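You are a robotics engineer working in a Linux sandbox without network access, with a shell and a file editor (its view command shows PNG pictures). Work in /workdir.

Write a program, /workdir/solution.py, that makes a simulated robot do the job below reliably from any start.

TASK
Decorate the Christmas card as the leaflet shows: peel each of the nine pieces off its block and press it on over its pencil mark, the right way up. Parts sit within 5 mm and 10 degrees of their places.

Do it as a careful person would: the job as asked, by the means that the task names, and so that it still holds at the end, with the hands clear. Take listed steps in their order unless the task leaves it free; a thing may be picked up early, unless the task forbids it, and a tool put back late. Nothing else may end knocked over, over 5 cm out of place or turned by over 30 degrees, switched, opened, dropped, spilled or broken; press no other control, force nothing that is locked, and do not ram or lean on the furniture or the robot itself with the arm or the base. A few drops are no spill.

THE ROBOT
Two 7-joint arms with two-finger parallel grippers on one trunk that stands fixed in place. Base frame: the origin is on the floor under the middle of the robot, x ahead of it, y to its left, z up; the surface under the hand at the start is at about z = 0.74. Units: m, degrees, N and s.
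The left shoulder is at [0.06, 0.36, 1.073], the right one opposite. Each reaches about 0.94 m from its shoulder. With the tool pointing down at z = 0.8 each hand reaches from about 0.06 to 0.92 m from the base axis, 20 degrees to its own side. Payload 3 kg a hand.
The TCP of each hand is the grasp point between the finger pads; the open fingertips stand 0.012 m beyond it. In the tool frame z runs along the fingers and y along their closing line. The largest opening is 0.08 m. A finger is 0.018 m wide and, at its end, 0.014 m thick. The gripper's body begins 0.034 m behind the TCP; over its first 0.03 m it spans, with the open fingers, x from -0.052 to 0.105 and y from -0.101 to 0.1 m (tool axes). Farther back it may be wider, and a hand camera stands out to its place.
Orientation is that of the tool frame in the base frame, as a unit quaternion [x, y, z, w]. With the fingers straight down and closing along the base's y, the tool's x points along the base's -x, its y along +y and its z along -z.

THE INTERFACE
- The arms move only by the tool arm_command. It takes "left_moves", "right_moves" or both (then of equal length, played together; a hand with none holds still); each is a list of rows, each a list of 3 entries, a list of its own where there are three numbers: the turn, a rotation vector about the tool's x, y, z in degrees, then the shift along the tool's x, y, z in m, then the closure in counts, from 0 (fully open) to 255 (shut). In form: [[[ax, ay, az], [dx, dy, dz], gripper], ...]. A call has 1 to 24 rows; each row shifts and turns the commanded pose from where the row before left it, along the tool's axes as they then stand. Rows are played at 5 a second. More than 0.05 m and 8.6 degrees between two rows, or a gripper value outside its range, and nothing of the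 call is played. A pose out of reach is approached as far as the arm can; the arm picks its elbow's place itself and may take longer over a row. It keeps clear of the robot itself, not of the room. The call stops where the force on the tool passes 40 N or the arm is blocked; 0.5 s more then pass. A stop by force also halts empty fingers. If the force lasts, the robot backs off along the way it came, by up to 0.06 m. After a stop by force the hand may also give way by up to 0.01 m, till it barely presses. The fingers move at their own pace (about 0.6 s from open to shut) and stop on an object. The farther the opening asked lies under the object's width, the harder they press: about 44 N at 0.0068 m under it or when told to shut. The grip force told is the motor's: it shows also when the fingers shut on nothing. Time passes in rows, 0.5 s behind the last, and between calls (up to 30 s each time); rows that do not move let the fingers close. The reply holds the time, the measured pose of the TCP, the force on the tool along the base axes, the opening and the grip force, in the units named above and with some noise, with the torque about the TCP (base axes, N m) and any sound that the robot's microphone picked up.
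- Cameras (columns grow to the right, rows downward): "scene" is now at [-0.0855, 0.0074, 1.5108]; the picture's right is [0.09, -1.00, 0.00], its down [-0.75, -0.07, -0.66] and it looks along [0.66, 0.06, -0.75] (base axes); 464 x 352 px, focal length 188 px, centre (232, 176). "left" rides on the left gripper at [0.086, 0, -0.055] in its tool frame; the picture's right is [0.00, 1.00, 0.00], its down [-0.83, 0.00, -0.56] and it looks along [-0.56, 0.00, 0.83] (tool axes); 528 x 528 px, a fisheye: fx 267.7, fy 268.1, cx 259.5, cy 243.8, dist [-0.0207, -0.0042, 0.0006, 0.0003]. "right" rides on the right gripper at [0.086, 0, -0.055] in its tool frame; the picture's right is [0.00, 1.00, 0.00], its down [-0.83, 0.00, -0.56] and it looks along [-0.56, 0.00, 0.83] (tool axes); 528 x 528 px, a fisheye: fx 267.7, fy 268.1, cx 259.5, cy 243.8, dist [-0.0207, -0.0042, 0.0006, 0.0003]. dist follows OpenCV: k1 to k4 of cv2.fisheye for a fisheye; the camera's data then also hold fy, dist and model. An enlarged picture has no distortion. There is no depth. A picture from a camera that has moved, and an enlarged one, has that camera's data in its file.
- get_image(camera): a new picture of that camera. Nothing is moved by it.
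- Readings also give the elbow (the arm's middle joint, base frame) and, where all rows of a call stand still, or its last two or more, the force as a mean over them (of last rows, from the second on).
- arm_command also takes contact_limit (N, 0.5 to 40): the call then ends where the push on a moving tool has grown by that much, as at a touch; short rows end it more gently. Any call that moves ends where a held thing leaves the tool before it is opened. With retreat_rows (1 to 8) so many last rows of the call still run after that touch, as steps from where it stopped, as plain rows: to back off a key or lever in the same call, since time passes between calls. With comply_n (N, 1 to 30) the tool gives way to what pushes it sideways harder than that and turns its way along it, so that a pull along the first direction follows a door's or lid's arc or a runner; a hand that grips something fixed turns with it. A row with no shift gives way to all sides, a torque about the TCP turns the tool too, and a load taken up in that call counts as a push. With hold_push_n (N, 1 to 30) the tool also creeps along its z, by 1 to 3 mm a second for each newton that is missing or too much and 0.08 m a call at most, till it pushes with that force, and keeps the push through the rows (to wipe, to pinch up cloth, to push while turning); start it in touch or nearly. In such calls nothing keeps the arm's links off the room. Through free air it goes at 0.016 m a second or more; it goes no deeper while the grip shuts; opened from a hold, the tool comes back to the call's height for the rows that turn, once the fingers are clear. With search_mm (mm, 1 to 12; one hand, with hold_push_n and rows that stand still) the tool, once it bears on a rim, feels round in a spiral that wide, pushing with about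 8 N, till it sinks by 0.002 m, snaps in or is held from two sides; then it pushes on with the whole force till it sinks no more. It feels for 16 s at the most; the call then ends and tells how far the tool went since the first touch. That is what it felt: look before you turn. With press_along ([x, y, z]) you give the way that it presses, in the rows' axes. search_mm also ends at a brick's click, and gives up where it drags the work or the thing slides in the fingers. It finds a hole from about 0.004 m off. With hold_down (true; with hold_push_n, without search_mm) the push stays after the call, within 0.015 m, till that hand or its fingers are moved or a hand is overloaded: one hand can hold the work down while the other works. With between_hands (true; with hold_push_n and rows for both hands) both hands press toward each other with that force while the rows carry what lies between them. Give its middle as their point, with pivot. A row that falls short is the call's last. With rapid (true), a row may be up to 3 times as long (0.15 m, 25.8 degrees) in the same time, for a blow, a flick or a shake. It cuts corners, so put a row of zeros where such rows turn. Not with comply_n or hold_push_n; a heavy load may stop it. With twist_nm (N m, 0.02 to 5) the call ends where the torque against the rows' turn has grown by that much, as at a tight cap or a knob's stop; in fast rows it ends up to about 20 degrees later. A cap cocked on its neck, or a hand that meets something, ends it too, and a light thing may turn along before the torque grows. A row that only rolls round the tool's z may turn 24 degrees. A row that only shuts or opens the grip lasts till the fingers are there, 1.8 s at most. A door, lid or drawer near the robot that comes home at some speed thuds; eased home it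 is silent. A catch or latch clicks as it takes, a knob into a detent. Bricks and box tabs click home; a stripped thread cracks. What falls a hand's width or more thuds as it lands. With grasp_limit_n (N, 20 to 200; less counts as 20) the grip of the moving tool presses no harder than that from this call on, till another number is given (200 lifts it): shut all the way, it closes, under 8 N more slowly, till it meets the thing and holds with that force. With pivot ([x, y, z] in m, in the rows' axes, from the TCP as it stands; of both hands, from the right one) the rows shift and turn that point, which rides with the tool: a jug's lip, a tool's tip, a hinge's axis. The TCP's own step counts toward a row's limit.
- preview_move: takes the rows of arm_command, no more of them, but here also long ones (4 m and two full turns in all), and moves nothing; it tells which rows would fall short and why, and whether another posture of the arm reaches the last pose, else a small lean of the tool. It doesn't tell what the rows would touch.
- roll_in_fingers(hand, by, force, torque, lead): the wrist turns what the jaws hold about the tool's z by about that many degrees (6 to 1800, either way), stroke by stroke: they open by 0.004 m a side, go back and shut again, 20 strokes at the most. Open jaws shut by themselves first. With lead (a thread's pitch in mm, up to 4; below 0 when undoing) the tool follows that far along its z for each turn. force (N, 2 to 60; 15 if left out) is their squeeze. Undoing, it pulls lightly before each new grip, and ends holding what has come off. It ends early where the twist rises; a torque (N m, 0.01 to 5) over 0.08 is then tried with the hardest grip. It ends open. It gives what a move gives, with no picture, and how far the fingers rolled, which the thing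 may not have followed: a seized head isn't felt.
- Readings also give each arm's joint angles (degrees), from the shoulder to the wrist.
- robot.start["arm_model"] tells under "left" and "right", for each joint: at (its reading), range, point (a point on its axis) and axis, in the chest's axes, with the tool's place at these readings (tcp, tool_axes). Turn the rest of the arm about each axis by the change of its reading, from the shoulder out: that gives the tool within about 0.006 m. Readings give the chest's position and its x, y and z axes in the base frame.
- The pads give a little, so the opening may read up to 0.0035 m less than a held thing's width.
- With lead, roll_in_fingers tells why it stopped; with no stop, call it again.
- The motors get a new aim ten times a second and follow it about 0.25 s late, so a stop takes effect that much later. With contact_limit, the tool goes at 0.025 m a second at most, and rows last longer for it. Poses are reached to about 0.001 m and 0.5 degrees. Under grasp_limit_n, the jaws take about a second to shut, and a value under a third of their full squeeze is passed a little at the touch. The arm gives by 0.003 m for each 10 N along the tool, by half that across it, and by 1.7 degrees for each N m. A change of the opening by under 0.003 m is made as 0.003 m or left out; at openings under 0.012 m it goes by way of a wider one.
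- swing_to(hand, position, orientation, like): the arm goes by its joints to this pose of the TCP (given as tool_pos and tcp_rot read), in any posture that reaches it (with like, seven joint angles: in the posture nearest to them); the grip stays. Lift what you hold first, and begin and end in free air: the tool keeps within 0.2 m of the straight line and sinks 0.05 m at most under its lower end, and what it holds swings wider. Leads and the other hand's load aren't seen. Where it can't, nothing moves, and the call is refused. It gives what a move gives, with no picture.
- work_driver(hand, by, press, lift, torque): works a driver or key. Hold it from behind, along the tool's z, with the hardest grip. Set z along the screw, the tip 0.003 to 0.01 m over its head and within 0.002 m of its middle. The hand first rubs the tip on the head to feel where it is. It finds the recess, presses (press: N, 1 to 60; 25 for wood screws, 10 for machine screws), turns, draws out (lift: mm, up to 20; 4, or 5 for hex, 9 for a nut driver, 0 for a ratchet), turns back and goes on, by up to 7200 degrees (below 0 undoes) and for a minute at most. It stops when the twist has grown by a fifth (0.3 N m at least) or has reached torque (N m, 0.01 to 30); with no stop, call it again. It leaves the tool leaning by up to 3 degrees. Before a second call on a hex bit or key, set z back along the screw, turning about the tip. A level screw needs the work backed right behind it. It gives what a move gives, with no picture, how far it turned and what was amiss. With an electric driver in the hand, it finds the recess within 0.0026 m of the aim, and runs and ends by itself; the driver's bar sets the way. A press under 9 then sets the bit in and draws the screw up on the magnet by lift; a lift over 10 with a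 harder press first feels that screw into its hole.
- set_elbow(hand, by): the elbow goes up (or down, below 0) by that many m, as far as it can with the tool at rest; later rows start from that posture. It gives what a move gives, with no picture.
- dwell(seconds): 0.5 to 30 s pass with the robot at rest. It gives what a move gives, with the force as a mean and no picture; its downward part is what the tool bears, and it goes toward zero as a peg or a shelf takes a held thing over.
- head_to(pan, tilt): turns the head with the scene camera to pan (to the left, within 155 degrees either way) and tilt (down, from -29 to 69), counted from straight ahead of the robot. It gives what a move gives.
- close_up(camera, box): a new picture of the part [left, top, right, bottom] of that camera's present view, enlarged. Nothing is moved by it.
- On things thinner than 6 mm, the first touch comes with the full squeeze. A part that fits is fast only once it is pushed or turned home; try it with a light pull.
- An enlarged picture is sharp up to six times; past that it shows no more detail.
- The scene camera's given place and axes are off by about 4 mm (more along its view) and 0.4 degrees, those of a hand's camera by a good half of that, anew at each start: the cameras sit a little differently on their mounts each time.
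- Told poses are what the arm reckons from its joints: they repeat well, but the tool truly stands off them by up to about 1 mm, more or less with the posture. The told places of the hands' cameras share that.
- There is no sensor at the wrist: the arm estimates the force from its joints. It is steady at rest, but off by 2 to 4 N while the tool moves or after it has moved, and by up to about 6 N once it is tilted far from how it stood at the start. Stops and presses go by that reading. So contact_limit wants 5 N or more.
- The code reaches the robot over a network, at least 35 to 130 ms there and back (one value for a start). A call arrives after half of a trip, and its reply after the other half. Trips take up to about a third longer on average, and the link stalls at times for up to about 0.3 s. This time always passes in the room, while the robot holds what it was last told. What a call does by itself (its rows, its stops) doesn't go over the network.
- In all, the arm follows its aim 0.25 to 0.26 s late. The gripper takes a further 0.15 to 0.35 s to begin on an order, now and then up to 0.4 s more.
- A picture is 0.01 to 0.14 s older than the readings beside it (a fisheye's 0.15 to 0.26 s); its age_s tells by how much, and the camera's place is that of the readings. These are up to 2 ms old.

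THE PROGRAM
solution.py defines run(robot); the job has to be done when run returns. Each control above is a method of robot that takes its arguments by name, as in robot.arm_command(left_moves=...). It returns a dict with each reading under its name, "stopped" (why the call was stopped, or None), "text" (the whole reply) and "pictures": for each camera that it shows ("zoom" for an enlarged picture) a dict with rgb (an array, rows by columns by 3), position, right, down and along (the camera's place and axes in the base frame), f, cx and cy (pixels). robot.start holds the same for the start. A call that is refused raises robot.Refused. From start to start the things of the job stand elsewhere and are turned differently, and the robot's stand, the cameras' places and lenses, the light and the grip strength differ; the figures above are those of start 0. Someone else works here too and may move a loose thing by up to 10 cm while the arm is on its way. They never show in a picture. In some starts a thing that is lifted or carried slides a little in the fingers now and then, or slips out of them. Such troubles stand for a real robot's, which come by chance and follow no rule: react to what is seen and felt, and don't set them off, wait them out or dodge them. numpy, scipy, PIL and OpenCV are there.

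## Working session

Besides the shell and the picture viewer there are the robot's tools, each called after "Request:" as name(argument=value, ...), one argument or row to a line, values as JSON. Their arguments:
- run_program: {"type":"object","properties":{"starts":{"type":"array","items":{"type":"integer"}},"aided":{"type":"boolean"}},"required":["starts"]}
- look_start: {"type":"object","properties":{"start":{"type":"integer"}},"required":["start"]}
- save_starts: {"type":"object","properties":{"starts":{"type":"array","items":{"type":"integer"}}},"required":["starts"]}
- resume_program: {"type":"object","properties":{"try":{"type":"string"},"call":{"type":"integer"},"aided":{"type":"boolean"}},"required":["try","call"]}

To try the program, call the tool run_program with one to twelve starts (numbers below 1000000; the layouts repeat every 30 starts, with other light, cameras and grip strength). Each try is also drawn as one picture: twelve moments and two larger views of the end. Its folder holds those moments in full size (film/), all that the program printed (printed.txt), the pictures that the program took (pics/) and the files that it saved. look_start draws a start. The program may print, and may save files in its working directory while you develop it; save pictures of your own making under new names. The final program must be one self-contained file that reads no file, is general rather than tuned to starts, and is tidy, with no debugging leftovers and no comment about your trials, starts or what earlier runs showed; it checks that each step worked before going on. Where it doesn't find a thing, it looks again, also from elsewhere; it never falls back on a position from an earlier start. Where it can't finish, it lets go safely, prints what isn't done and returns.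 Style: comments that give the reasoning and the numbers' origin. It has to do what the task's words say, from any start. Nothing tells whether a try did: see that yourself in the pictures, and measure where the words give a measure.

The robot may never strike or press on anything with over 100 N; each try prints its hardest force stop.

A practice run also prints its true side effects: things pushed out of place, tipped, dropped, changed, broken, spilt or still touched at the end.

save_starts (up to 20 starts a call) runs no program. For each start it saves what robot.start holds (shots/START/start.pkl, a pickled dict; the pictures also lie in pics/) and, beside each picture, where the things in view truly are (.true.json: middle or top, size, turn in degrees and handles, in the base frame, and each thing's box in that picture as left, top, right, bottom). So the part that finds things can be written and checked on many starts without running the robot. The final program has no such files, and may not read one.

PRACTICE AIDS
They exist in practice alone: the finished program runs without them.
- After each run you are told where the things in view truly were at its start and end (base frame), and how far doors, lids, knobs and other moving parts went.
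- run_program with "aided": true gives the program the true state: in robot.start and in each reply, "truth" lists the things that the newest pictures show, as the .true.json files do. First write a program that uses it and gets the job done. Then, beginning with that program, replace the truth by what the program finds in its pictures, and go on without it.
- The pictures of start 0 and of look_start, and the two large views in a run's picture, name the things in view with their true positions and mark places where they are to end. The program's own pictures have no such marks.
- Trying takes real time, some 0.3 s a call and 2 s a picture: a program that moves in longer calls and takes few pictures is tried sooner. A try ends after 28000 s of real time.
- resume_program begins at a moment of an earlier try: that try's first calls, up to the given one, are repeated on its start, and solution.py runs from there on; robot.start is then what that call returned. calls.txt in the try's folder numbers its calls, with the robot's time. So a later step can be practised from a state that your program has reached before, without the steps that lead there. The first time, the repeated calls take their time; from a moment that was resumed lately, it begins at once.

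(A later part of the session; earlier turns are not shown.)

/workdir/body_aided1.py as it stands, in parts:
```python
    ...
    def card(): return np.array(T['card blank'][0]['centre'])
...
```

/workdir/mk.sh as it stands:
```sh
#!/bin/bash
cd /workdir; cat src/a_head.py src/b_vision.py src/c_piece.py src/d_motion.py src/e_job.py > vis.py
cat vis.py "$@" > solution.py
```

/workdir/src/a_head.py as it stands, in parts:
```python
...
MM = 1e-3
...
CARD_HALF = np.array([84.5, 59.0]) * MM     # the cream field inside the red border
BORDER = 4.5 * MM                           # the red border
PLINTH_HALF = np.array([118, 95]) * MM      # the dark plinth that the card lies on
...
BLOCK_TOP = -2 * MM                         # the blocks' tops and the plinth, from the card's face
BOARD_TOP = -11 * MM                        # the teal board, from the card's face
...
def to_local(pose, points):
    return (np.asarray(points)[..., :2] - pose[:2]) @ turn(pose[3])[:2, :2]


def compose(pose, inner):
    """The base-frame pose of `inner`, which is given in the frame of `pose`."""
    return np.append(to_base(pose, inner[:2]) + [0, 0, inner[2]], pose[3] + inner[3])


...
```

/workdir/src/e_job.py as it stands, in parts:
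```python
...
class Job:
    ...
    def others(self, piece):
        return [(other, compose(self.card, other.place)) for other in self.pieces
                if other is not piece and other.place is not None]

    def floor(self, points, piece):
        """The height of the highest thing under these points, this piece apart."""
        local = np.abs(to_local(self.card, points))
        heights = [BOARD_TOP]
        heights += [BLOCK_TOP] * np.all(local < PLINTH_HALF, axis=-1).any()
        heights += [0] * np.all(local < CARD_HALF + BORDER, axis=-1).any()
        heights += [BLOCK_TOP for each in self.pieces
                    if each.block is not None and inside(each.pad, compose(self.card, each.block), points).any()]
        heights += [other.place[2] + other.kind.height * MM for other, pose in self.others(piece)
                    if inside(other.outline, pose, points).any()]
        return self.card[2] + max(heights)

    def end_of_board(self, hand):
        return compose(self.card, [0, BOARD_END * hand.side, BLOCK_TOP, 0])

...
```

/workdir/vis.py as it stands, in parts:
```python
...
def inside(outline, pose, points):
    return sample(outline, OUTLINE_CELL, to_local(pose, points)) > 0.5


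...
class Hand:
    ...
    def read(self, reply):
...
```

```bash
cd /workdir; cat dev.py exp_pull.py; ls; ls runs 2>/dev/null | tail
```

```text
# ---------------- development logging
import pickle as _pk, time as _tm
_LOG=[]; _F=open('log.txt','w'); _S={'t':0,'last':None,'truth':None}
def _p(*a):
    print(f"{_S['t']:6.1f}",*a,file=_F,flush=True)
def _f(p,card=None):
    if p is None: return 'None'
    p=np.array(p,float)
    if card is not None: p=relative(card,p)
    return '('+' '.join(f'{v:.1f}' for v in p*[1e3,1e3,1e3,1][:len(p)])+')'
class _Robot:
    def __init__(s,r): s._r=r
    def __getattr__(s,n):
        a=getattr(s._r,n)
        if n=='arm_command':
            def f(**k):
                r=a(**k); _S['t']=r['clock']; _S['last']=r; return r
            return f
        if n=='get_image':
            def f(**k):
                r=a(**k); p=dict(r['pictures'][k['camera']]); p['rgb']=cv2.imencode('.png',p['rgb'])[1]
                _S['truth']=r.get('truth')
                _LOG.append(dict(hand=k['camera'],pic=p,truth=r.get('truth'),t=_S['t'],last={k:v for k,v in (_S['last'] or {}).items() if k not in('pictures','truth')}))
                return r
            return f
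        return a
def _wrap(cls,name,after,before=None):
    g=getattr(cls,name)
    def f(s,*a,**k):
        if before: before(s,*a,**k)
        t0=_tm.process_time()
        try: r=g(s,*a,**k)
        except Missed: _p('!! MISSED',name,a[0].kind.name,_f(a[0].place)); raise
        _S['dt']=_tm.process_time()-t0
        if after: after(s,r,*a,**k)
        return r
    setattr(cls,name,f)
def _play(s,r,path,**k):
    h=path.hand; L=_S['last']; _S['job']=s
    _p('   play',h.name[0],len(path.rows),_f(h.pose,s.card),'err',_f(h.pose-path.pose),'F',L[h.name+'_force'],'w',round(h.opening*1e3,1),k or '',('STOP '+L['stopped'][:90]) if L['stopped'] else '','elb',round((L['right_elbow'][1]-s.card[1]),2),[l[:120] for l in L['text'].split('\n') if not l.startswith(('clock','left','right','chest','head','stopped','truth'))] or '')
_wrap(Job,'play',_play)
def _find(s,r,picture,around,reach,swing,avoid=()):
    c=_S['job'].card; tr=''
    ts=[t for t in (_S['truth'] or []) if t['name'].endswith(s.kind.name)]
    if ts:
        t=min(ts,key=lambda t:distance(t['centre'],r[0])); tp=np.array([*t['centre'][:2],t['foot_top_z'][0],t['yaw']+90])
        tr='TRUE '+_f(tp,c)+f" tilt {t['tilt']}"
    _p('  find',s.kind.name,f'#{len(_LOG)-1}',round(reach*1e3),swing,'->',_f(r[0],c),round(r[1],2),f"{_S['dt']:.2f}s",tr)
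_wrap(Piece,'find',_find)
_wrap(Job,'follow_card',lambda s,r,p:_p('  follow',f'#{len(_LOG)-1}',r,_f(s.card)))
_wrap(Job,'find_card',lambda s,r,h:_p('find_card',h.name,_f(s.card)))
_wrap(Job,'calibrate',lambda s,r,h:_p('CALIB',h.name,_f(s.card),'tip',round(h.tip*1e3,1),'mount',(h.mount[:3]*1e3).round(1),np.degrees(h.mount[3:]).round(2),h.white.round(2)))
_wrap(Job,'choose_grip',lambda s,r,p:_p(' grip',_f(r[0]),'open',round(r[1]*1e3,1),'width',round(p.width(r[0])*1e3,1)))
for _n in ('pick','carry','set_down'): _wrap(Job,_n,None)
_wrap(Job,'true_grip',lambda s,r,p,g,pic:_p(' true_grip',_f(r-g)))
_wrap(Job,'sight',lambda s,r,p:r is None and _p('!! NOT SIGHTED',p.kind.name))
_wrap(Job,'put_on',lambda s,r,p:_p('RESULT',p.kind.name,p.done(),_f(p.place,p.mark) if p.place is not None else None),lambda s,p:_p('== ',p.kind.name,_f(p.place),_f(p.mark)))
_wrap(Job,'inspect',None,lambda s:_p('== inspect'))
_run=run
def run(robot):
    try: _run(_Robot(robot))
    finally:
        _p('END'); _pk.dump(_LOG,open('log.pkl','wb'))


def _run(robot):
    job=Job(robot); hand=job.hands[1]
    pics=job.calibrate(hand); marks=read_marks(pics,job.card); job.calibrate(job.hands[0])
    job.pieces=[Piece(k,*m) for k,m in zip(LEAFLET,marks)]; job.survey()
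    def pull(tag,hand):
        out=[]; z0=hand.pose[2]; f0=hand.push
        for i in range(10):
            job.play(Path(hand).height(hand.pose[2]+0.6*MM).hold(2)); out.append((round((hand.pose[2]-z0)*1e3,1),hand.push))
        _p('PULL',tag,f0,out)
    for piece in (job.pieces[2],job.pieces[7]):
        hand=piece.hand
        for depth in (None,-0.5,1.5,5,9):
            job.locate(piece); grip=job.pick(piece); pull(f'{piece.kind.name} before {depth}',hand)
            job.carry(piece,grip); target=compose(job.goal(piece),grip); piece.place=relative(job.card,job.goal(piece))
            job.play(Path(hand).to(target+[0,0,3*MM,0],5*MM).to(target+[0,0,0.7*MM,0],1*MM).hold().hold(opening=hand.opening+RELEASE))
            top=job.card[2]+piece.kind.height*MM
            if depth is not None:
                job.play(Path(hand).height(top+4*MM,5*MM).hold(opening=0).height(top-depth*MM,3*MM).hold(2),grasp_limit_n=200); _p('PULL pressed',depth,hand.push)
        job.locate(piece); grip=job.pick(piece); pull(f'{piece.kind.name} last',hand); job.carry(piece,grip); job.set_down(piece,grip); job.press(piece); job.locate(piece)
    job.leave()
body.py
body_aided1.py
clr.py
collect.py
common.py
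dat.py
dev.py
exp.py
exp_pull.py
lf.py
mk.sh
outlines.pkl
pics
runs
shots
solution.py
src
start0
t1.py
t2.py
t3.py
t4.py
t5.py
t6.py
t7.py
t8.py
t9.py
tab.py
v
vis.py
024_start2
024_start6
024_start7
025_start2
025_start7
026_start1
026_start2
026_start3
026_start4
027_start3
```

```bash
cd /workdir; python - <<'E'
import re
s=open('src/e_job.py').read()
old=s[s.index("        local = np.abs(to_local(self.card, points))\n        heights = [BOARD_TOP]"):s.index("    def end_of_board")]
new='''        local = np.abs(to_local(self.card, points))
        levels = [(BLOCK_TOP, np.all(local < PLINTH_HALF, axis=-1)), (0, np.all(local < CARD_HALF + BORDER, axis=-1))]
        levels += [(BLOCK_TOP, inside(each.pad, compose(self.card, each.block), points))
                   for each in self.pieces if each.block is not None]
        levels += [(other.place[2] + other.kind.height * MM, inside(other.outline, pose, points))
                   for other, pose in self.others(piece)]
        return self.card[2] + max((height for height, under in levels if under.any()), default=BOARD_TOP)

'''
s=s.replace(old,new)
open('src/e_job.py','w').write(s)
E
./mk.sh dev.py exp_pull.py; python -c "import solution"; rm -f log.txt
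```

```text
(no output)
```

Request:
run_program(
  starts=[3],
  aided=true,
)

```text
start 3: the program ran to its end; ended at 356 s after 275 calls; force stops 0; side effects: none; picture: runs/028_start3/film.png
truly, at the start (base frame, m): fir twig middle [0.54, 0.225, 0.761], turned -90.0 degrees; holly garland middle [0.415, -0.175, 0.761], turned -90.0 degrees; large pine cone middle [0.57, 0.155, 0.761], turned -110.0 degrees; small pine cone middle [0.48, 0.155, 0.761], turned -65.0 degrees; greeting strip middle [0.48, -0.175, 0.761], turned -84.0 degrees; wired ribbon bow middle [0.41, 0.19, 0.764], turned -100.0 degrees; red jewel middle [0.555, -0.175, 0.762], turned -90.0 degrees; gold jewel middle [0.555, -0.13, 0.762], turned -90.0 degrees; red jewel middle [0.555, -0.22, 0.762], turned -90.0 degrees; card blank middle [0.51, 0.01, 0.76], turned -90.0 degrees; leaflet middle [0.802, 0.017, 0.873], turned -93.0 degrees; teal project board middle [0.5, 0.01, 0.751], turned -90.0 degrees
truly, at the end (base frame, m): fir twig middle [0.539, 0.225, 0.761], turned -90.0 degrees; holly garland middle [0.413, -0.175, 0.761], turned -90.0 degrees; large pine cone middle [0.515, 0.007, 0.763], turned -90.0 degrees; small pine cone middle [0.478, 0.155, 0.761], turned -65.0 degrees; greeting strip middle [0.478, -0.175, 0.761], turned -84.0 degrees; wired ribbon bow middle [0.408, 0.19, 0.764], turned -100.0 degrees; red jewel middle [0.553, -0.175, 0.762], turned -90.0 degrees; gold jewel middle [0.538, -0.036, 0.764], turned -89.0 degrees; red jewel middle [0.553, -0.22, 0.762], turned -90.0 degrees; card blank middle [0.508, 0.01, 0.76], turned -90.0 degrees; teal project board middle [0.498, 0.01, 0.751], turned -90.0 degrees; leaflet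 middle [0.802, 0.017, 0.873], turned -93.0 degrees; folded red t-shirt middle [0.495, 0.705, 0.771], turned -89.0 degrees; folded red t-shirt middle [0.505, 0.709, 0.75], turned -91.0 degrees
```

```bash
cd /workdir; cat runs/028_start3/printed.txt; grep -E 'PULL|!!|STOP|CALIB' runs/028_start3/log.txt | cut -c1-330
```

```text
   7.6    play l 16 (0.8 -0.2 2.4 0.3) err (0.2 0.0 17.4 0.0) F [1.7, -0.4, 0.6] w 30.4 {'contact_limit': 6} STOP stopped in row 9 (left hand): the force on the tool changed by as much as was asked; the c elb -0.35 
   9.6    play l 11 (0.8 -0.4 2.4 0.3) err (0.0 -0.2 17.4 -0.0) F [1.3, 0.5, 0.4] w 30.4 {'contact_limit': 6} STOP stopped in row 4 (left hand): the force on the tool changed by as much as was asked; the c elb -0.35 
  14.5 CALIB left (509.4 10.4 758.7 -0.2) tip 14.4 mount [0.2 2.1 0.9] [-0.03 -0.11 -0.01] [1.04 1.01 0.95]
  21.7    play r 16 (-0.2 -0.8 2.6 0.0) err (0.0 -0.3 17.6 -0.0) F [-0.5, -0.5, 1.4] w 29.7 {'contact_limit': 6} STOP stopped in row 9 (right hand): the force on the tool changed by as much as was asked; the  elb -0.23 
  24.5    play r 10 (0.0 0.3 2.3 0.0) err (0.3 -0.1 17.3 -0.0) F [0.2, -1.0, 1.4] w 29.7 {'contact_limit': 6} STOP stopped in row 4 (right hand): the force on the tool changed by as much as was asked; the  elb -0.23 
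  29.4 CALIB right (509.2 9.6 758.7 -0.1) tip 14.5 mount [-0.8 -0.9  0.2] [-0.09  0.17 -0.04] [1.02 1.03 0.96]
  79.0 PULL large pine cone before None 1.4 [(np.float64(0.0), 2.6), (np.float64(1.1), 0.8), (np.float64(2.0), -0.4), (np.float64(2.1), -1.3), (np.float64(3.4), -1.7), (np.float64(3.3), -0.8), (np.float64(4.4), -0.4), (np.float64(4.4), 0.2), (np.float64(5.3), 0.3), (np.float64(5.9), 0.0)]
 100.9 PULL large pine cone before -0.5 0.1 [(np.float64(0.1), 0.2), (np.float64(1.2), 0.2), (np.float64(2.3), 0.1), (np.float64(2.3), -0.9), (np.float64(3.3), -1.2), (np.float64(3.2), -0.8), (np.float64(4.6), -2.2), (np.float64(5.5), -1.1), (np.float64(5.5), -1.1), (np.float64(6.5), -0.6)]
 108.3 PULL pressed -0.5 -1.7
 124.9 PULL large pine cone before 1.5 0.7 [(np.float64(0.8), -0.5), (np.float64(0.7), -0.7), (np.float64(1.8), -1.4), (np.float64(2.5), -0.8), (np.float64(2.5), -0.9), (np.float64(3.5), -0.4), (np.float64(4.7), -0.6), (np.float64(4.7), -0.6), (np.float64(5.6), 0.0), (np.float64(5.9), 0.6)]
 132.4 PULL pressed 1.5 5.9
 149.4 PULL large pine cone before 5 0.2 [(np.float64(0.0), 0.2), (np.float64(1.2), 0.0), (np.float64(1.1), 0.4), (np.float64(2.4), -0.4), (np.float64(2.3), -0.3), (np.float64(3.5), -1.6), (np.float64(3.9), -1.0), (np.float64(4.9), 0.4), (np.float64(5.0), 0.2), (np.float64(5.7), 1.1)]
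 157.0 PULL pressed 5 12.3
 173.8 PULL large pine cone before 9 -0.2 [(np.float64(-0.1), 0.8), (np.float64(1.2), 0.4), (np.float64(2.2), -0.3), (np.float64(2.1), 0.3), (np.float64(3.1), -0.7), (np.float64(3.0), -0.2), (np.float64(4.3), -0.8), (np.float64(4.4), -0.9), (np.float64(5.4), -1.3), (np.float64(5.4), -0.6)]
 181.8 PULL pressed 9 18.2
 198.5 PULL large pine cone last 1.7 [(np.float64(0.9), 0.8), (np.float64(0.8), -0.7), (np.float64(1.9), -1.0), (np.float64(1.8), -0.8), (np.float64(2.9), -1.3), (np.float64(3.6), -0.5), (np.float64(3.6), -0.5), (np.float64(4.8), -0.7), (np.float64(5.0), -0.7), (np.float64(5.7), -1.2)]
 225.4 PULL gold jewel before None 0.4 [(np.float64(0.6), -1.1), (np.float64(1.7), -0.8), (np.float64(1.7), 1.0), (np.float64(2.6), 0.0), (np.float64(2.7), -1.6), (np.float64(3.6), -1.5), (np.float64(4.5), 0.6), (np.float64(4.6), 0.1), (np.float64(6.0), 1.3), (np.float64(5.9), 1.5)]
 248.2 PULL gold jewel before -0.5 2.6 [(np.float64(0.1), 2.5), (np.float64(1.1), -0.2), (np.float64(1.2), 0.4), (np.float64(2.1), -0.4), (np.float64(3.1), 0.8), (np.float64(3.1), -0.1), (np.float64(4.0), -0.2), (np.float64(4.9), 0.1), (np.float64(4.8), 0.0), (np.float64(5.9), 0.2)]
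 255.3 PULL pressed -0.5 2.0
 272.4 PULL gold jewel before 1.5 1.2 [(np.float64(0.0), 0.5), (np.float64(1.1), 0.5), (np.float64(1.8), 0.8), (np.float64(1.8), 0.6), (np.float64(2.9), -0.2), (np.float64(3.9), 1.6), (np.float64(3.8), 2.0), (np.float64(5.1), 0.8), (np.float64(5.0), 0.8), (np.float64(5.9), 0.5)]
 279.5 PULL pressed 1.5 4.2
 296.1 PULL gold jewel before 5 1.0 [(np.float64(0.2), 1.1), (np.float64(0.8), 0.9), (np.float64(1.8), 0.9), (np.float64(1.8), 1.4), (np.float64(3.0), -0.9), (np.float64(3.8), -0.4), (np.float64(3.7), -0.7), (np.float64(5.0), -1.0), (np.float64(5.8), 0.3), (np.float64(5.8), -0.8)]
 303.7 PULL pressed 5 11.4
 320.4 PULL gold jewel before 9 1.3 [(np.float64(0.0), 1.4), (np.float64(1.0), 1.5), (np.float64(1.0), 0.2), (np.float64(2.2), 0.3), (np.float64(2.2), 0.5), (np.float64(3.1), -0.7), (np.float64(4.3), -0.2), (np.float64(4.2), -0.4), (np.float64(5.1), 1.8), (np.float64(5.2), 1.0)]
 328.0 PULL pressed 9 19.5
 345.1 PULL gold jewel last 0.3 [(np.float64(-0.1), 0.1), (np.float64(0.8), 0.0), (np.float64(0.9), 0.8), (np.float64(2.1), 0.8), (np.float64(2.1), 0.7), (np.float64(3.1), -0.3), (np.float64(3.1), -0.2), (np.float64(4.8), 0.3), (np.float64(4.8), 0.4), (np.float64(6.1), 0.0)]
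```

```bash
cd /workdir; ./mk.sh dev.py; ls v | head -50
```

```text
a.png
b.png
fing.png
ortho.png
panels.png
sides.png
```

Request:
run_program(
  starts=[5,8,9,10,11,12,13,14],
  aided=true,
)

```text
start 5: the program ran to its end; ended at 219 s after 146 calls; force stops 0; side effects: none; picture: runs/029_start5/film.png
truly, at the start (base frame, m): fir twig middle [0.49, 0.275, 0.761], turned -90.0 degrees; holly garland middle [0.365, -0.125, 0.761], turned -90.0 degrees; large pine cone middle [0.52, 0.205, 0.761], turned -110.0 degrees; small pine cone middle [0.43, 0.205, 0.761], turned -65.0 degrees; greeting strip middle [0.43, -0.125, 0.761], turned -84.0 degrees; wired ribbon bow middle [0.36, 0.24, 0.764], turned -100.0 degrees; red jewel middle [0.505, -0.125, 0.762], turned -90.0 degrees; gold jewel middle [0.505, -0.08, 0.762], turned -90.0 degrees; red jewel middle [0.505, -0.17, 0.762], turned -90.0 degrees; card blank middle [0.46, 0.06, 0.76], turned -90.0 degrees; teal project board middle [0.45, 0.06, 0.751], turned -90.0 degrees; leaflet middle [0.757, 0.051, 0.873], turned -86.0 degrees
truly, at the end (base frame, m): fir twig middle [0.492, 0.101, 0.763], turned -88.0 degrees; holly garland middle [0.392, 0.061, 0.763], turned -90.0 degrees; large pine cone middle [0.468, 0.056, 0.763], turned -90.0 degrees; small pine cone middle [0.521, 0.057, 0.763], turned -91.0 degrees; greeting strip middle [0.423, 0.037, 0.763], turned -90.0 degrees; wired ribbon bow middle [0.422, 0.097, 0.766], turned -89.0 degrees; red jewel middle [0.523, 0.018, 0.764], turned -89.0 degrees; gold jewel middle [0.492, 0.013, 0.764], turned -90.0 degrees; red jewel middle [0.458, 0.017, 0.764], turned -113.0 degrees; card blank middle [0.46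, 0.061, 0.76], turned -90.0 degrees; teal project board middle [0.451, 0.06, 0.751], turned -90.0 degrees; leaflet middle [0.757, 0.051, 0.873], turned -86.0 degrees; folded red t-shirt middle [0.445, 0.755, 0.771], turned -89.0 degrees; folded red t-shirt middle [0.455, 0.76, 0.75], turned -91.0 degrees
All nine pieces are on their marks.

start 8: the program ran to its end; ended at 217 s after 146 calls; force stops 0; side effects: none; picture: runs/029_start8/film.png
truly, at the start (base frame, m): fir twig middle [0.54, 0.225, 0.761], turned -90.0 degrees; holly garland middle [0.415, -0.175, 0.761], turned -90.0 degrees; large pine cone middle [0.57, 0.155, 0.761], turned -110.0 degrees; small pine cone middle [0.48, 0.155, 0.761], turned -65.0 degrees; greeting strip middle [0.48, -0.175, 0.761], turned -84.0 degrees; wired ribbon bow middle [0.41, 0.19, 0.764], turned -100.0 degrees; red jewel middle [0.555, -0.175, 0.762], turned -90.0 degrees; gold jewel middle [0.555, -0.13, 0.762], turned -90.0 degrees; red jewel middle [0.555, -0.22, 0.762], turned -90.0 degrees; leaflet middle [0.806, -0.014, 0.873], turned -94.0 degrees; card blank middle [0.51, 0.01, 0.76], turned -90.0 degrees; teal project board middle [0.5, 0.01, 0.751], turned -90.0 degrees
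truly, at the end (base frame, m): fir twig middle [0.543, 0.052, 0.763], turned -88.0 degrees; holly garland middle [0.443, 0.011, 0.763], turned -90.0 degrees; large pine cone middle [0.519, 0.007, 0.763], turned -89.0 degrees; small pine cone middle [0.571, 0.009, 0.763], turned -91.0 degrees; greeting strip middle [0.474, -0.014, 0.763], turned -90.0 degrees; wired ribbon bow middle [0.472, 0.046, 0.766], turned -90.0 degrees; red jewel middle [0.507, -0.034, 0.764], turned -91.0 degrees; gold jewel middle [0.541, -0.035, 0.764], turned -90.0 degrees; red jewel middle [0.572, -0.032, 0.764], turned -90.0 degrees; card blank middle [0.51, 0.011, 0.76], turned -90.0 degrees; teal project board middle [0.5, 0.01, 0.751], turned -90.0 degrees; leaflet middle [0.806, -0.014, 0.873], turned -94.0 degrees; folded red t-shirt middle [0.495, 0.706, 0.771], turned -89.0 degrees; folded red t-shirt middle [0.505, 0.71, 0.75], turned -91.0 degrees
All nine pieces are on their marks.

start 9: the program ran to its end; ended at 224 s after 155 calls; force stops 0; side effects: none; picture: runs/029_start9/film.png
truly, at the start (base frame, m): fir twig middle [0.54, 0.175, 0.761], turned -90.0 degrees; holly garland middle [0.415, -0.225, 0.761], turned -90.0 degrees; large pine cone middle [0.57, 0.105, 0.761], turned -110.0 degrees; small pine cone middle [0.48, 0.105, 0.761], turned -65.0 degrees; greeting strip middle [0.48, -0.225, 0.761], turned -84.0 degrees; wired ribbon bow middle [0.41, 0.14, 0.764], turned -100.0 degrees; red jewel middle [0.555, -0.225, 0.762], turned -90.0 degrees; gold jewel middle [0.555, -0.18, 0.762], turned -90.0 degrees; red jewel middle [0.555, -0.27, 0.762], turned -90.0 degrees; card blank middle [0.51, -0.04, 0.76], turned -90.0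 degrees; teal project board middle [0.5, -0.04, 0.751], turned -90.0 degrees; leaflet middle [0.798, -0.059, 0.873], turned -102.0 degrees
truly, at the end (base frame, m): fir twig middle [0.54, 0.002, 0.763], turned -88.0 degrees; holly garland middle [0.443, -0.04, 0.763], turned -90.0 degrees; large pine cone middle [0.519, -0.045, 0.763], turned -89.0 degrees; small pine cone middle [0.571, -0.043, 0.763], turned -91.0 degrees; greeting strip middle [0.474, -0.064, 0.763], turned -90.0 degrees; wired ribbon bow middle [0.47, -0.005, 0.766], turned -89.0 degrees; red jewel middle [0.505, -0.084, 0.764], turned -91.0 degrees; gold jewel middle [0.539, -0.084, 0.764], turned -90.0 degrees; red jewel middle [0.572, -0.083, 0.764], turned -90.0 degrees; card blank middle [0.51, -0.04, 0.76], turned -90.0 degrees; teal project board middle [0.5, -0.04, 0.751], turned -90.0 degrees; leaflet middle [0.798, -0.059, 0.873], turned -102.0 degrees; folded red t-shirt middle [0.495, 0.656, 0.771], turned -89.0 degrees; folded red t-shirt middle [0.505, 0.66, 0.75], turned -91.0 degrees
All nine pieces are on their marks.

start 10: the program ran to its end; ended at 230 s after 158 calls; force stops 0; side effects: none; picture: runs/029_start10/film.png
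truly, at the start (base frame, m): fir twig middle [0.49, 0.225, 0.761], turned -90.0 degrees; holly garland middle [0.365, -0.175, 0.761], turned -90.0 degrees; large pine cone middle [0.52, 0.155, 0.761], turned -110.0 degrees; small pine cone middle [0.43, 0.155, 0.761], turned -65.0 degrees; greeting strip middle [0.43, -0.175, 0.761], turned -84.0 degrees; wired ribbon bow middle [0.36, 0.19, 0.764], turned -100.0 degrees; red jewel middle [0.505, -0.175, 0.762], turned -90.0 degrees; gold jewel middle [0.505, -0.13, 0.762], turned -90.0 degrees; red jewel middle [0.505, -0.22, 0.762], turned -90.0 degrees; card blank middle [0.46, 0.01, 0.76], turned -90.0 degrees; leaflet middle [0.734, 0.011, 0.873], turned -83.0 degrees; teal project board middle [0.45, 0.01, 0.751], turned -90.0 degrees
truly, at the end (base frame, m): fir twig middle [0.492, 0.052, 0.763], turned -88.0 degrees; holly garland middle [0.392, 0.011, 0.763], turned -90.0 degrees; large pine cone middle [0.467, 0.006, 0.763], turned -91.0 degrees; small pine cone middle [0.522, 0.008, 0.763], turned -91.0 degrees; greeting strip middle [0.424, -0.012, 0.763], turned -91.0 degrees; wired ribbon bow middle [0.421, 0.045, 0.766], turned -91.0 degrees; red jewel middle [0.457, -0.032, 0.764], turned -90.0 degrees; gold jewel middle [0.491, -0.034, 0.764], turned -90.0 degrees; red jewel middle [0.521, -0.03, 0.764], turned -88.0 degrees; card blank middle [0.46, 0.012, 0.76], turned -90.0 degrees; teal project board middle [0.45, 0.011, 0.751], turned -90.0 degrees; leaflet middle [0.734, 0.011, 0.873], turned -83.0 degrees; folded red t-shirt middle [0.445, 0.705, 0.771], turned -89.0 degrees; folded red t-shirt middle [0.455, 0.71, 0.75], turned -91.0 degrees
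All nine pieces are on their marks.

start 11: the program ran to its end; ended at 232 s after 155 calls; force stops 0; side effects: none; picture: runs/029_start11/film.png
truly, at the start (base frame, m): fir twig middle [0.64, 0.225, 0.761], turned -90.0 degrees; holly garland middle [0.515, -0.175, 0.761], turned -90.0 degrees; large pine cone middle [0.67, 0.155, 0.761], turned -110.0 degrees; small pine cone middle [0.58, 0.155, 0.761], turned -65.0 degrees; greeting strip middle [0.58, -0.175, 0.761], turned -84.0 degrees; wired ribbon bow middle [0.51, 0.19, 0.764], turned -100.0 degrees; red jewel middle [0.655, -0.175, 0.762], turned -90.0 degrees; gold jewel middle [0.655, -0.13, 0.762], turned -90.0 degrees; red jewel middle [0.655, -0.22, 0.762], turned -90.0 degrees; card blank middle [0.61, 0.01, 0.76], turned -90.0 degrees; teal project board middle [0.6, 0.01, 0.751], turned -90.0 degrees; leaflet middle [0.901, 0.046, 0.873], turned -83.0 degrees
truly, at the end (base frame, m): fir twig middle [0.641, 0.051, 0.763], turned -89.0 degrees; holly garland middle [0.542, 0.011, 0.763], turned -90.0 degrees; large pine cone middle [0.618, 0.007, 0.763], turned -89.0 degrees; small pine cone middle [0.67, 0.007, 0.763], turned -89.0 degrees; greeting strip middle [0.572, -0.014, 0.763], turned -90.0 degrees; wired ribbon bow middle [0.571, 0.046, 0.766], turned -90.0 degrees; red jewel middle [0.605, -0.034, 0.764], turned -90.0 degrees; gold jewel middle [0.639, -0.034, 0.764], turned -91.0 degrees; red jewel middle [0.672, -0.033, 0.764], turned -89.0 degrees; card blank middle [0.609, 0.01, 0.76], turned -90.0 degrees; teal project board middle [0.6, 0.01, 0.751], turned -90.0 degrees; leaflet middle [0.901, 0.046, 0.873], turned -83.0 degrees; folded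 red t-shirt middle [0.595, 0.705, 0.771], turned -89.0 degrees; folded red t-shirt middle [0.605, 0.709, 0.75], turned -91.0 degrees
All nine pieces are on their marks.

start 12: the program ran to its end; ended at 214 s after 146 calls; force stops 0; side effects: none; picture: runs/029_start12/film.png
truly, at the start (base frame, m): fir twig middle [0.64, 0.275, 0.761], turned -90.0 degrees; holly garland middle [0.515, -0.125, 0.761], turned -90.0 degrees; large pine cone middle [0.67, 0.205, 0.761], turned -110.0 degrees; small pine cone middle [0.58, 0.205, 0.761], turned -65.0 degrees; greeting strip middle [0.58, -0.125, 0.761], turned -84.0 degrees; wired ribbon bow middle [0.51, 0.24, 0.764], turned -100.0 degrees; red jewel middle [0.655, -0.125, 0.762], turned -90.0 degrees; gold jewel middle [0.655, -0.08, 0.762], turned -90.0 degrees; red jewel middle [0.655, -0.17, 0.762], turned -90.0 degrees; card blank middle [0.61, 0.06, 0.76], turned -90.0 degrees; teal project board middle [0.6, 0.06, 0.751], turned -90.0 degrees; leaflet middle [0.897, 0.037, 0.873], turned -91.0 degrees
truly, at the end (base frame, m): fir twig middle [0.641, 0.102, 0.763], turned -88.0 degrees; holly garland middle [0.542, 0.06, 0.763], turned -91.0 degrees; large pine cone middle [0.618, 0.056, 0.763], turned -90.0 degrees; small pine cone middle [0.67, 0.057, 0.763], turned -90.0 degrees; greeting strip middle [0.572, 0.037, 0.763], turned -90.0 degrees; wired ribbon bow middle [0.571, 0.097, 0.766], turned -88.0 degrees; red jewel middle [0.607, 0.018, 0.764], turned -90.0 degrees; gold jewel middle [0.64, 0.014, 0.764], turned -89.0 degrees; red jewel middle [0.671, 0.019, 0.764], turned -89.0 degrees; card blank middle [0.61, 0.06, 0.76], turned -90.0 degrees; teal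 project board middle [0.6, 0.06, 0.751], turned -90.0 degrees; leaflet middle [0.897, 0.037, 0.873], turned -91.0 degrees; folded red t-shirt middle [0.595, 0.755, 0.771], turned -89.0 degrees; folded red t-shirt middle [0.605, 0.759, 0.75], turned -91.0 degrees
All nine pieces are on their marks.

start 13: the program ran to its end; ended at 237 s after 164 calls; force stops 0; side effects: none; picture: runs/029_start13/film.png
truly, at the start (base frame, m): fir twig middle [0.54, 0.275, 0.761], turned -90.0 degrees; holly garland middle [0.415, -0.125, 0.761], turned -90.0 degrees; large pine cone middle [0.57, 0.205, 0.761], turned -110.0 degrees; small pine cone middle [0.48, 0.205, 0.761], turned -65.0 degrees; greeting strip middle [0.48, -0.125, 0.761], turned -84.0 degrees; wired ribbon bow middle [0.41, 0.24, 0.764], turned -100.0 degrees; red jewel middle [0.555, -0.125, 0.762], turned -90.0 degrees; gold jewel middle [0.555, -0.08, 0.762], turned -90.0 degrees; red jewel middle [0.555, -0.17, 0.762], turned -90.0 degrees; card blank middle [0.51, 0.06, 0.76], turned -90.0 degrees; teal project board middle [0.5, 0.06, 0.751], turned -90.0 degrees; leaflet middle [0.79, 0.081, 0.873], turned -93.0 degrees
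truly, at the end (base frame, m): fir twig middle [0.542, 0.101, 0.763], turned -88.0 degrees; holly garland middle [0.442, 0.061, 0.763], turned -91.0 degrees; large pine cone middle [0.518, 0.057, 0.763], turned -90.0 degrees; small pine cone middle [0.572, 0.057, 0.763], turned -91.0 degrees; greeting strip middle [0.472, 0.036, 0.763], turned -90.0 degrees; wired ribbon bow middle [0.472, 0.095, 0.766], turned -90.0 degrees; red jewel middle [0.506, 0.017, 0.764], turned -90.0 degrees; gold jewel middle [0.54, 0.016, 0.764], turned -90.0 degrees; red jewel middle [0.572, 0.018, 0.764], turned -89.0 degrees; card blank middle [0.51, 0.06, 0.76], turned -90.0 degrees; teal project board middle [0.501, 0.06, 0.751], turned -90.0 degrees; leaflet middle [0.79, 0.081, 0.873], turned -93.0 degrees; folded red t-shirt middle [0.495, 0.755, 0.771], turned -89.0 degrees; folded red t-shirt middle [0.505, 0.759, 0.75], turned -91.0 degrees
All nine pieces are on their marks.

start 14: the program ran to its end; ended at 217 s after 152 calls; force stops 0; side effects: none; picture: runs/029_start14/film.png
truly, at the start (base frame, m): fir twig middle [0.54, 0.125, 0.761], turned -90.0 degrees; holly garland middle [0.415, -0.275, 0.761], turned -90.0 degrees; large pine cone middle [0.57, 0.055, 0.761], turned -110.0 degrees; small pine cone middle [0.48, 0.055, 0.761], turned -65.0 degrees; greeting strip middle [0.48, -0.275, 0.761], turned -84.0 degrees; wired ribbon bow middle [0.41, 0.09, 0.764], turned -100.0 degrees; red jewel middle [0.555, -0.275, 0.762], turned -90.0 degrees; gold jewel middle [0.555, -0.23, 0.762], turned -90.0 degrees; red jewel middle [0.555, -0.32, 0.762], turned -90.0 degrees; card blank middle [0.51, -0.09, 0.76], turned -90.0 degrees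; leaflet middle [0.788, -0.089, 0.873], turned -98.0 degrees; teal project board middle [0.5, -0.09, 0.751], turned -90.0 degrees
truly, at the end (base frame, m): fir twig middle [0.541, -0.048, 0.763], turned -88.0 degrees; holly garland middle [0.442, -0.091, 0.763], turned -90.0 degrees; large pine cone middle [0.519, -0.094, 0.763], turned -90.0 degrees; small pine cone middle [0.57, -0.093, 0.763], turned -92.0 degrees; greeting strip middle [0.473, -0.114, 0.763], turned -90.0 degrees; wired ribbon bow middle [0.471, -0.055, 0.766], turned -91.0 degrees; red jewel middle [0.507, -0.133, 0.764], turned -90.0 degrees; gold jewel middle [0.541, -0.135, 0.764], turned -104.0 degrees; red jewel middle [0.573, -0.131, 0.764], turned -90.0 degrees; card blank middle [0.51, -0.09, 0.76], turned -90.0 degrees; teal project board middle [0.5, -0.09, 0.751], turned -90.0 degrees; leaflet middle [0.788, -0.089, 0.873], turned -98.0 degrees; folded red t-shirt middle [0.495, 0.605, 0.771], turned -89.0 degrees; folded red t-shirt middle [0.505, 0.609, 0.75], turned -91.0 degrees
All nine pieces are on their marks.
```

```bash
cd /workdir; for s in 5 8 9 10 11 12 13 14; do echo "--- $s"; grep -E '!!|STOP|follow.*False' runs/029_start$s/log.txt | grep -v "contact_limit': 6} STOP stopped in row . (.*): the force on the tool changed" | cut -c1-260; done
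```

```text
--- 5
   8.4    play r 16 (1.1 0.8 -4.6 -0.3) err (0.4 0.3 10.4 0.0) F [1.6, 0.7, -0.4] w 29.7 {'contact_limit': 6} STOP stopped in row 14 (right hand): the force on the tool changed by as much as was asked; the elb -0.26 
  23.5    play l 16 (0.3 0.8 -4.9 0.1) err (0.5 -0.2 10.1 0.0) F [1.6, 0.0, -1.4] w 30.5 {'contact_limit': 6} STOP stopped in row 13 (left hand): the force on the tool changed by as much as was asked; the  elb -0.41 
--- 8
   8.2    play r 16 (0.2 0.1 -2.2 0.2) err (-0.7 -0.1 12.8 0.0) F [2.0, 1.9, 1.2] w 30.4 {'contact_limit': 6} STOP stopped in row 11 (right hand): the force on the tool changed by as much as was asked; the elb -0.24 
  23.1    play l 16 (0.5 0.8 -1.7 -0.3) err (0.8 0.3 13.3 0.0) F [-0.5, 0.2, 0.9] w 30.4 {'contact_limit': 6} STOP stopped in row 11 (left hand): the force on the tool changed by as much as was asked; the  elb -0.37 
--- 9
   7.9    play r 16 (0.2 -1.1 1.3 -0.2) err (0.9 -0.6 16.3 -0.1) F [-1.8, 1.4, 0.2] w 30.0 {'contact_limit': 6} STOP stopped in row 11 (right hand): the force on the tool changed by as much as was asked; the elb -0.21 
  22.6    play l 16 (0.5 -0.7 1.2 0.3) err (0.2 0.0 16.2 0.0) F [-0.5, 0.4, 1.8] w 29.6 {'contact_limit': 6} STOP stopped in row 10 (left hand): the force on the tool changed by as much as was asked; the  elb -0.33 
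--- 10
   8.3    play r 16 (0.1 -0.4 -1.9 0.0) err (0.0 0.0 13.1 -0.0) F [-1.2, -1.9, 0.6] w 30.4 {'contact_limit': 6} STOP stopped in row 11 (right hand): the force on the tool changed by as much as was asked; the elb -0.24 
  22.8    play l 16 (-0.4 0.6 -2.2 -0.0) err (0.6 0.0 12.8 0.0) F [0.5, -0.4, 1.4] w 30.1 {'contact_limit': 6} STOP stopped in row 12 (left hand): the force on the tool changed by as much as was asked; the  elb -0.38 
 103.8    play l 11 (15.0 15.3 16.3 -92.7) err (7.1 19.6 -0.1 -2.7) F [-0.9, -0.7, 0.6] w 34.6  STOP stopped in row 10 (left hand): the held thing left the tool; the commanded pose is now the elb -0.37 
 103.8 !! MISSED carry large pine cone (35.3 71.7 -2.0 -20.5)
 130.7    play l 12 (16.1 68.6 16.5 12.8) err (-44.1 72.7 0.0 12.8) F [0.3, -1.1, 0.8] w 0.0  STOP stopped in row 9 (left hand): the held thing left the tool; the commanded pose is now the  elb -0.37 
 130.7 !! MISSED carry small pine cone (-15.8 120.2 -2.0 26.1)
--- 11
   8.0    play r 16 (1.0 0.2 1.6 -0.1) err (0.5 0.1 16.6 0.0) F [-0.5, 0.6, 1.0] w 30.4 {'contact_limit': 6} STOP stopped in row 10 (right hand): the force on the tool changed by as much as was asked; the elb -0.24 
  22.5    play l 16 (0.8 -0.1 2.3 0.2) err (0.3 -0.3 17.3 0.0) F [-1.0, -1.2, 0.7] w 29.8 {'contact_limit': 6} STOP stopped in row 10 (left hand): the force on the tool changed by as much as was asked; the  elb -0.4 
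--- 12
   8.4    play r 16 (0.2 -0.4 -0.6 0.5) err (0.0 -0.3 14.4 0.0) F [-1.3, -1.2, 0.6] w 30.6 {'contact_limit': 6} STOP stopped in row 11 (right hand): the force on the tool changed by as much as was asked; the elb -0.26 
  23.2    play l 16 (0.8 -0.7 -1.2 0.1) err (0.3 -0.6 13.8 -0.0) F [0.8, -0.9, 2.5] w 30.3 {'contact_limit': 6} STOP stopped in row 10 (left hand): the force on the tool changed by as much as was asked; the  elb -0.43 
--- 13
   8.5    play r 16 (0.3 -0.2 -3.6 -0.3) err (0.5 -0.1 11.4 0.0) F [1.4, 0.6, -0.1] w 30.5 {'contact_limit': 6} STOP stopped in row 12 (right hand): the force on the tool changed by as much as was asked; the elb -0.27 
  24.2    play l 16 (0.7 -0.7 -3.6 0.2) err (0.0 0.6 11.4 0.0) F [-0.6, -0.9, 0.4] w 30.0 {'contact_limit': 6} STOP stopped in row 12 (left hand): the force on the tool changed by as much as was asked; the  elb -0.42 
--- 14
   8.3    play r 16 (0.9 0.0 -2.7 0.3) err (1.1 0.6 12.3 0.0) F [0.6, 1.1, 1.1] w 30.4 {'contact_limit': 6} STOP stopped in row 12 (right hand): the force on the tool changed by as much as was asked; the elb -0.18 
  23.5    play l 16 (0.7 -0.0 -2.5 0.2) err (1.1 -0.1 12.5 0.1) F [-1.9, -1.1, 0.9] w 30.4 {'contact_limit': 6} STOP stopped in row 13 (left hand): the force on the tool changed by as much as was asked; the  elb -0.29 
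 182.9    play r 9 (30.2 -49.5 15.9 89.6) err (0.3 -4.8 -0.1 -0.4) F [1.0, 0.5, 0.6] w 0.0  STOP stopped in row 8 (right hand): the held thing left the tool; the commanded pose is now the elb -0.21 
 182.9 !! MISSED carry gold jewel (39.7 -108.3 -2.0 0.0)
```

```bash
cd /workdir; sed -n '/==  red jewel/,$p' runs/029_start5/log.txt | cut -c1-200 | tail -60
```

```text
 168.7   find red jewel #35 10 15 -> (46.5 -184.6 -2.0 0.0) 0.99 0.01s TRUE (44.9 -184.7 -7.4 -0.1) tilt 0
 168.7  grip (0.0 0.0 0.0 90.0) open 25.0 width 11.0
 170.6    play r 3 (45.5 -184.9 15.9 90.0) err (-1.0 -0.3 -0.1 0.0) F [2.4, 0.1, -0.3] w 25.4 {'grasp_limit_n': 200}  elb -0.36 
 172.0    play r 4 (47.1 -184.8 -1.7 89.7) err (0.6 -0.2 0.3 -0.3) F [2.4, -0.5, 0.6] w 25.4 {'contact_limit': 8}  elb -0.36 
 173.3    play r 1 (47.0 -184.8 -1.7 89.8) err (-0.1 0.0 0.0 0.1) F [2.7, -0.7, 0.8] w 10.6 {'grasp_limit_n': 20}  elb -0.36 
 176.1    play r 11 (61.6 -41.7 15.2 89.8) err (-0.3 0.1 -0.8 -0.2) F [2.2, 0.1, -0.3] w 10.6   elb -0.3 
 176.1   follow #36 True (461.4 59.0 766.4 0.6)
 176.1  true_grip (0.0 0.0 0.0 0.0)
 178.7    play r 7 (61.5 -41.7 0.1 90.1) err (-0.4 0.2 0.1 0.1) F [1.7, -0.7, -0.4] w 14.5   elb -0.3 
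 181.4    play r 7 (62.4 -41.7 5.8 90.1) err (0.9 0.0 4.8 0.0) F [-2.1, -3.6, 11.8] w 0.0 {'grasp_limit_n': 200}  elb -0.3 
 182.9    play r 4 (61.5 18.2 58.2 89.6) err (-1.0 0.1 -4.8 0.2) F [2.4, 0.0, -1.3] w 79.7 {'grasp_limit_n': 200}  elb -0.29 
 182.9   follow #37 True (461.7 59.5 766.4 0.3)
 182.9   find red jewel #37 10 15 -> (62.0 -41.9 0.0 0.0) 0.96 0.01s TRUE (60.0 -41.8 -5.4 0.7) tilt 0
 182.9 RESULT red jewel True (0.2 0.0 0.0 0.0)
 182.9 ==  gold jewel (47.1 -139.7 -2.0 0.0) (29.9 -44.9 0.0 0.0)
 184.4    play r 4 (47.6 -79.8 63.4 89.8) err (0.1 -0.0 0.4 0.2) F [2.7, 0.0, -1.1] w 79.7 {'grasp_limit_n': 200}  elb -0.33 
 184.4   find gold jewel #38 10 15 -> (44.2 -139.6 -2.0 0.0) 0.96 0.01s TRUE (43.4 -139.7 -7.4 -0.3) tilt 0
 184.4  grip (0.0 0.0 0.0 90.0) open 25.0 width 11.0
 185.8    play r 3 (44.2 -140.5 15.5 90.0) err (0.0 -0.9 -0.5 -0.0) F [2.4, 0.9, -0.4] w 24.7 {'grasp_limit_n': 200}  elb -0.34 
 187.2    play r 4 (44.1 -138.9 -1.7 90.0) err (-0.1 0.7 0.3 -0.0) F [2.7, 1.1, 0.2] w 24.7 {'contact_limit': 8}  elb -0.34 
 188.5    play r 1 (44.1 -138.9 -1.6 90.0) err (0.0 0.0 0.1 -0.0) F [2.6, 0.9, -0.3] w 10.6 {'grasp_limit_n': 20}  elb -0.34 
 190.9    play r 9 (29.9 -45.0 15.8 89.8) err (0.0 -0.1 -0.2 -0.2) F [1.8, -0.1, -1.3] w 10.6   elb -0.3 
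 190.9   follow #39 True (462.2 58.8 766.4 0.2)
 190.9  true_grip (0.0 0.0 0.0 0.0)
 193.7    play r 7 (29.9 -45.3 -0.2 89.9) err (-0.0 -0.4 -0.2 -0.1) F [1.3, -0.4, -0.3] w 14.6   elb -0.3 
 196.7    play r 8 (29.9 -45.2 5.7 89.9) err (0.0 0.1 4.7 -0.0) F [-0.4, -1.1, 9.6] w 0.0 {'grasp_limit_n': 200}  elb -0.3 
 198.1    play r 4 (29.6 15.4 58.9 89.9) err (-0.5 0.3 -4.1 0.2) F [2.9, 0.7, 0.5] w 80.0 {'grasp_limit_n': 200}  elb -0.29 
 198.1   follow #40 True (461.6 60.4 766.4 0.4)
 198.1   find gold jewel #40 10 15 -> (31.5 -47.6 0.0 0.0) 0.95 0.01s TRUE (30.1 -47.6 -5.4 -0.4) tilt 0
 198.1 RESULT gold jewel True (1.6 -2.8 0.0 0.0)
 198.1 ==  red jewel (47.2 -230.0 -2.0 0.0) (-4.1 -42.9 0.0 0.0)
 200.1    play r 6 (48.0 -170.3 62.8 89.3) err (0.3 -0.3 -0.2 -0.3) F [1.8, 1.0, -0.6] w 80.0 {'grasp_limit_n': 200}  elb -0.37 
 200.1   find red jewel #41 10 15 -> (43.8 -230.3 -2.0 0.0) 0.97 0.01s TRUE (42.8 -230.7 -7.4 -0.4) tilt 0
 200.1  grip (0.0 0.0 0.0 90.0) open 25.0 width 11.0
 201.4    play r 3 (44.4 -230.0 16.0 90.5) err (0.7 0.3 -0.0 0.5) F [2.5, 0.8, -0.8] w 25.2 {'grasp_limit_n': 200}  elb -0.38 
 202.9    play r 4 (43.7 -230.1 -2.1 90.0) err (-0.0 0.2 -0.1 0.0) F [2.1, 0.3, -1.0] w 25.2 {'contact_limit': 8}  elb -0.38 
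 204.1    play r 1 (43.8 -230.1 -2.1 90.0) err (0.1 0.0 0.0 0.0) F [2.2, 0.4, -1.0] w 10.7 {'grasp_limit_n': 20}  elb -0.38 
 207.1    play r 12 (-3.9 -43.1 15.5 90.0) err (0.3 -0.2 -0.5 0.0) F [2.3, -0.7, -1.8] w 10.7   elb -0.3 
 207.1   follow #42 True (461.3 60.0 766.4 0.3)
 207.1  true_grip (0.0 0.0 0.0 0.0)
 209.6    play r 7 (-3.3 -42.8 -0.2 89.7) err (0.8 0.1 -0.2 -0.3) F [3.7, -1.0, -1.1] w 14.7   elb -0.29 
 212.6    play r 8 (-3.6 -42.9 5.9 89.8) err (-0.3 -0.1 4.9 0.1) F [-0.7, -3.3, 8.6] w 0.0 {'grasp_limit_n': 200}  elb -0.3 
 214.0    play r 4 (-4.3 17.3 58.4 89.7) err (-0.5 0.2 -4.6 -0.0) F [2.9, -0.5, 0.6] w 80.0 {'grasp_limit_n': 200}  elb -0.29 
 214.0   follow #43 True (461.3 60.2 766.4 0.3)
 214.0   find red jewel #43 10 15 -> (-2.9 -43.5 0.0 0.0) 0.97 0.01s TRUE (-3.6 -43.2 -5.4 -23.3) tilt 0
 214.0 RESULT red jewel True (1.2 -0.6 0.0 0.0)
 214.0 == inspect
 215.4    play r 3 (0.7 52.5 98.5 89.7) err (0.4 -0.5 0.5 -0.0) F [2.7, 1.0, -2.6] w 80.0 {'grasp_limit_n': 200}  elb -0.28 
 215.4   follow #44 True (461.8 60.0 766.4 0.4)
 215.4   find fir twig #44 6 6 -> (32.1 40.1 0.1 2.4) 0.95 0.04s TRUE (30.5 40.8 -5.4 1.6) tilt 0
 215.4   find holly garland #44 6 6 -> (-67.9 0.2 0.2 0.0) 0.96 0.03s TRUE (-69.7 1.4 -5.4 -0.4) tilt 0
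 215.4   find large pine cone #44 6 6 -> (7.9 -4.6 -0.2 -0.0) 0.98 0.02s TRUE (6.2 -4.1 -5.4 -0.4) tilt 0
 215.4   find small pine cone #44 6 6 -> (60.4 -3.2 0.4 0.7) 0.98 0.01s TRUE (59.2 -3.4 -5.4 -1.4) tilt 0
 215.4   find greeting strip #44 6 6 -> (-37.6 -23.9 0.0 -0.1) 0.95 0.02s TRUE (-38.9 -22.8 -5.4 -0.4) tilt 0
 215.4   find ribbon bow #44 6 6 -> (-39.0 36.4 0.0 1.3) 0.86 0.02s TRUE (-39.5 37.2 -5.4 0.6) tilt 0
 215.4   find red jewel #44 6 6 -> (62.8 -42.5 0.0 0.0) 0.96 0.00s TRUE (61.0 -42.4 -5.4 0.6) tilt 0
 215.4   find gold jewel #44 6 6 -> (31.7 -47.9 0.0 0.0) 0.88 0.00s TRUE (30.0 -47.2 -5.4 -0.4) tilt 0
 215.4   find red jewel #44 6 6 -> (-3.1 -43.8 0.0 0.0) 0.93 0.01s TRUE (-4.0 -43.0 -5.4 -23.4) tilt 0
 218.7    play r 8 (56.2 -299.2 99.7 89.6) err (-0.2 1.2 -0.3 0.0) F [2.3, -0.9, -0.1] w 80.0   elb -0.4 
 218.7 END
```

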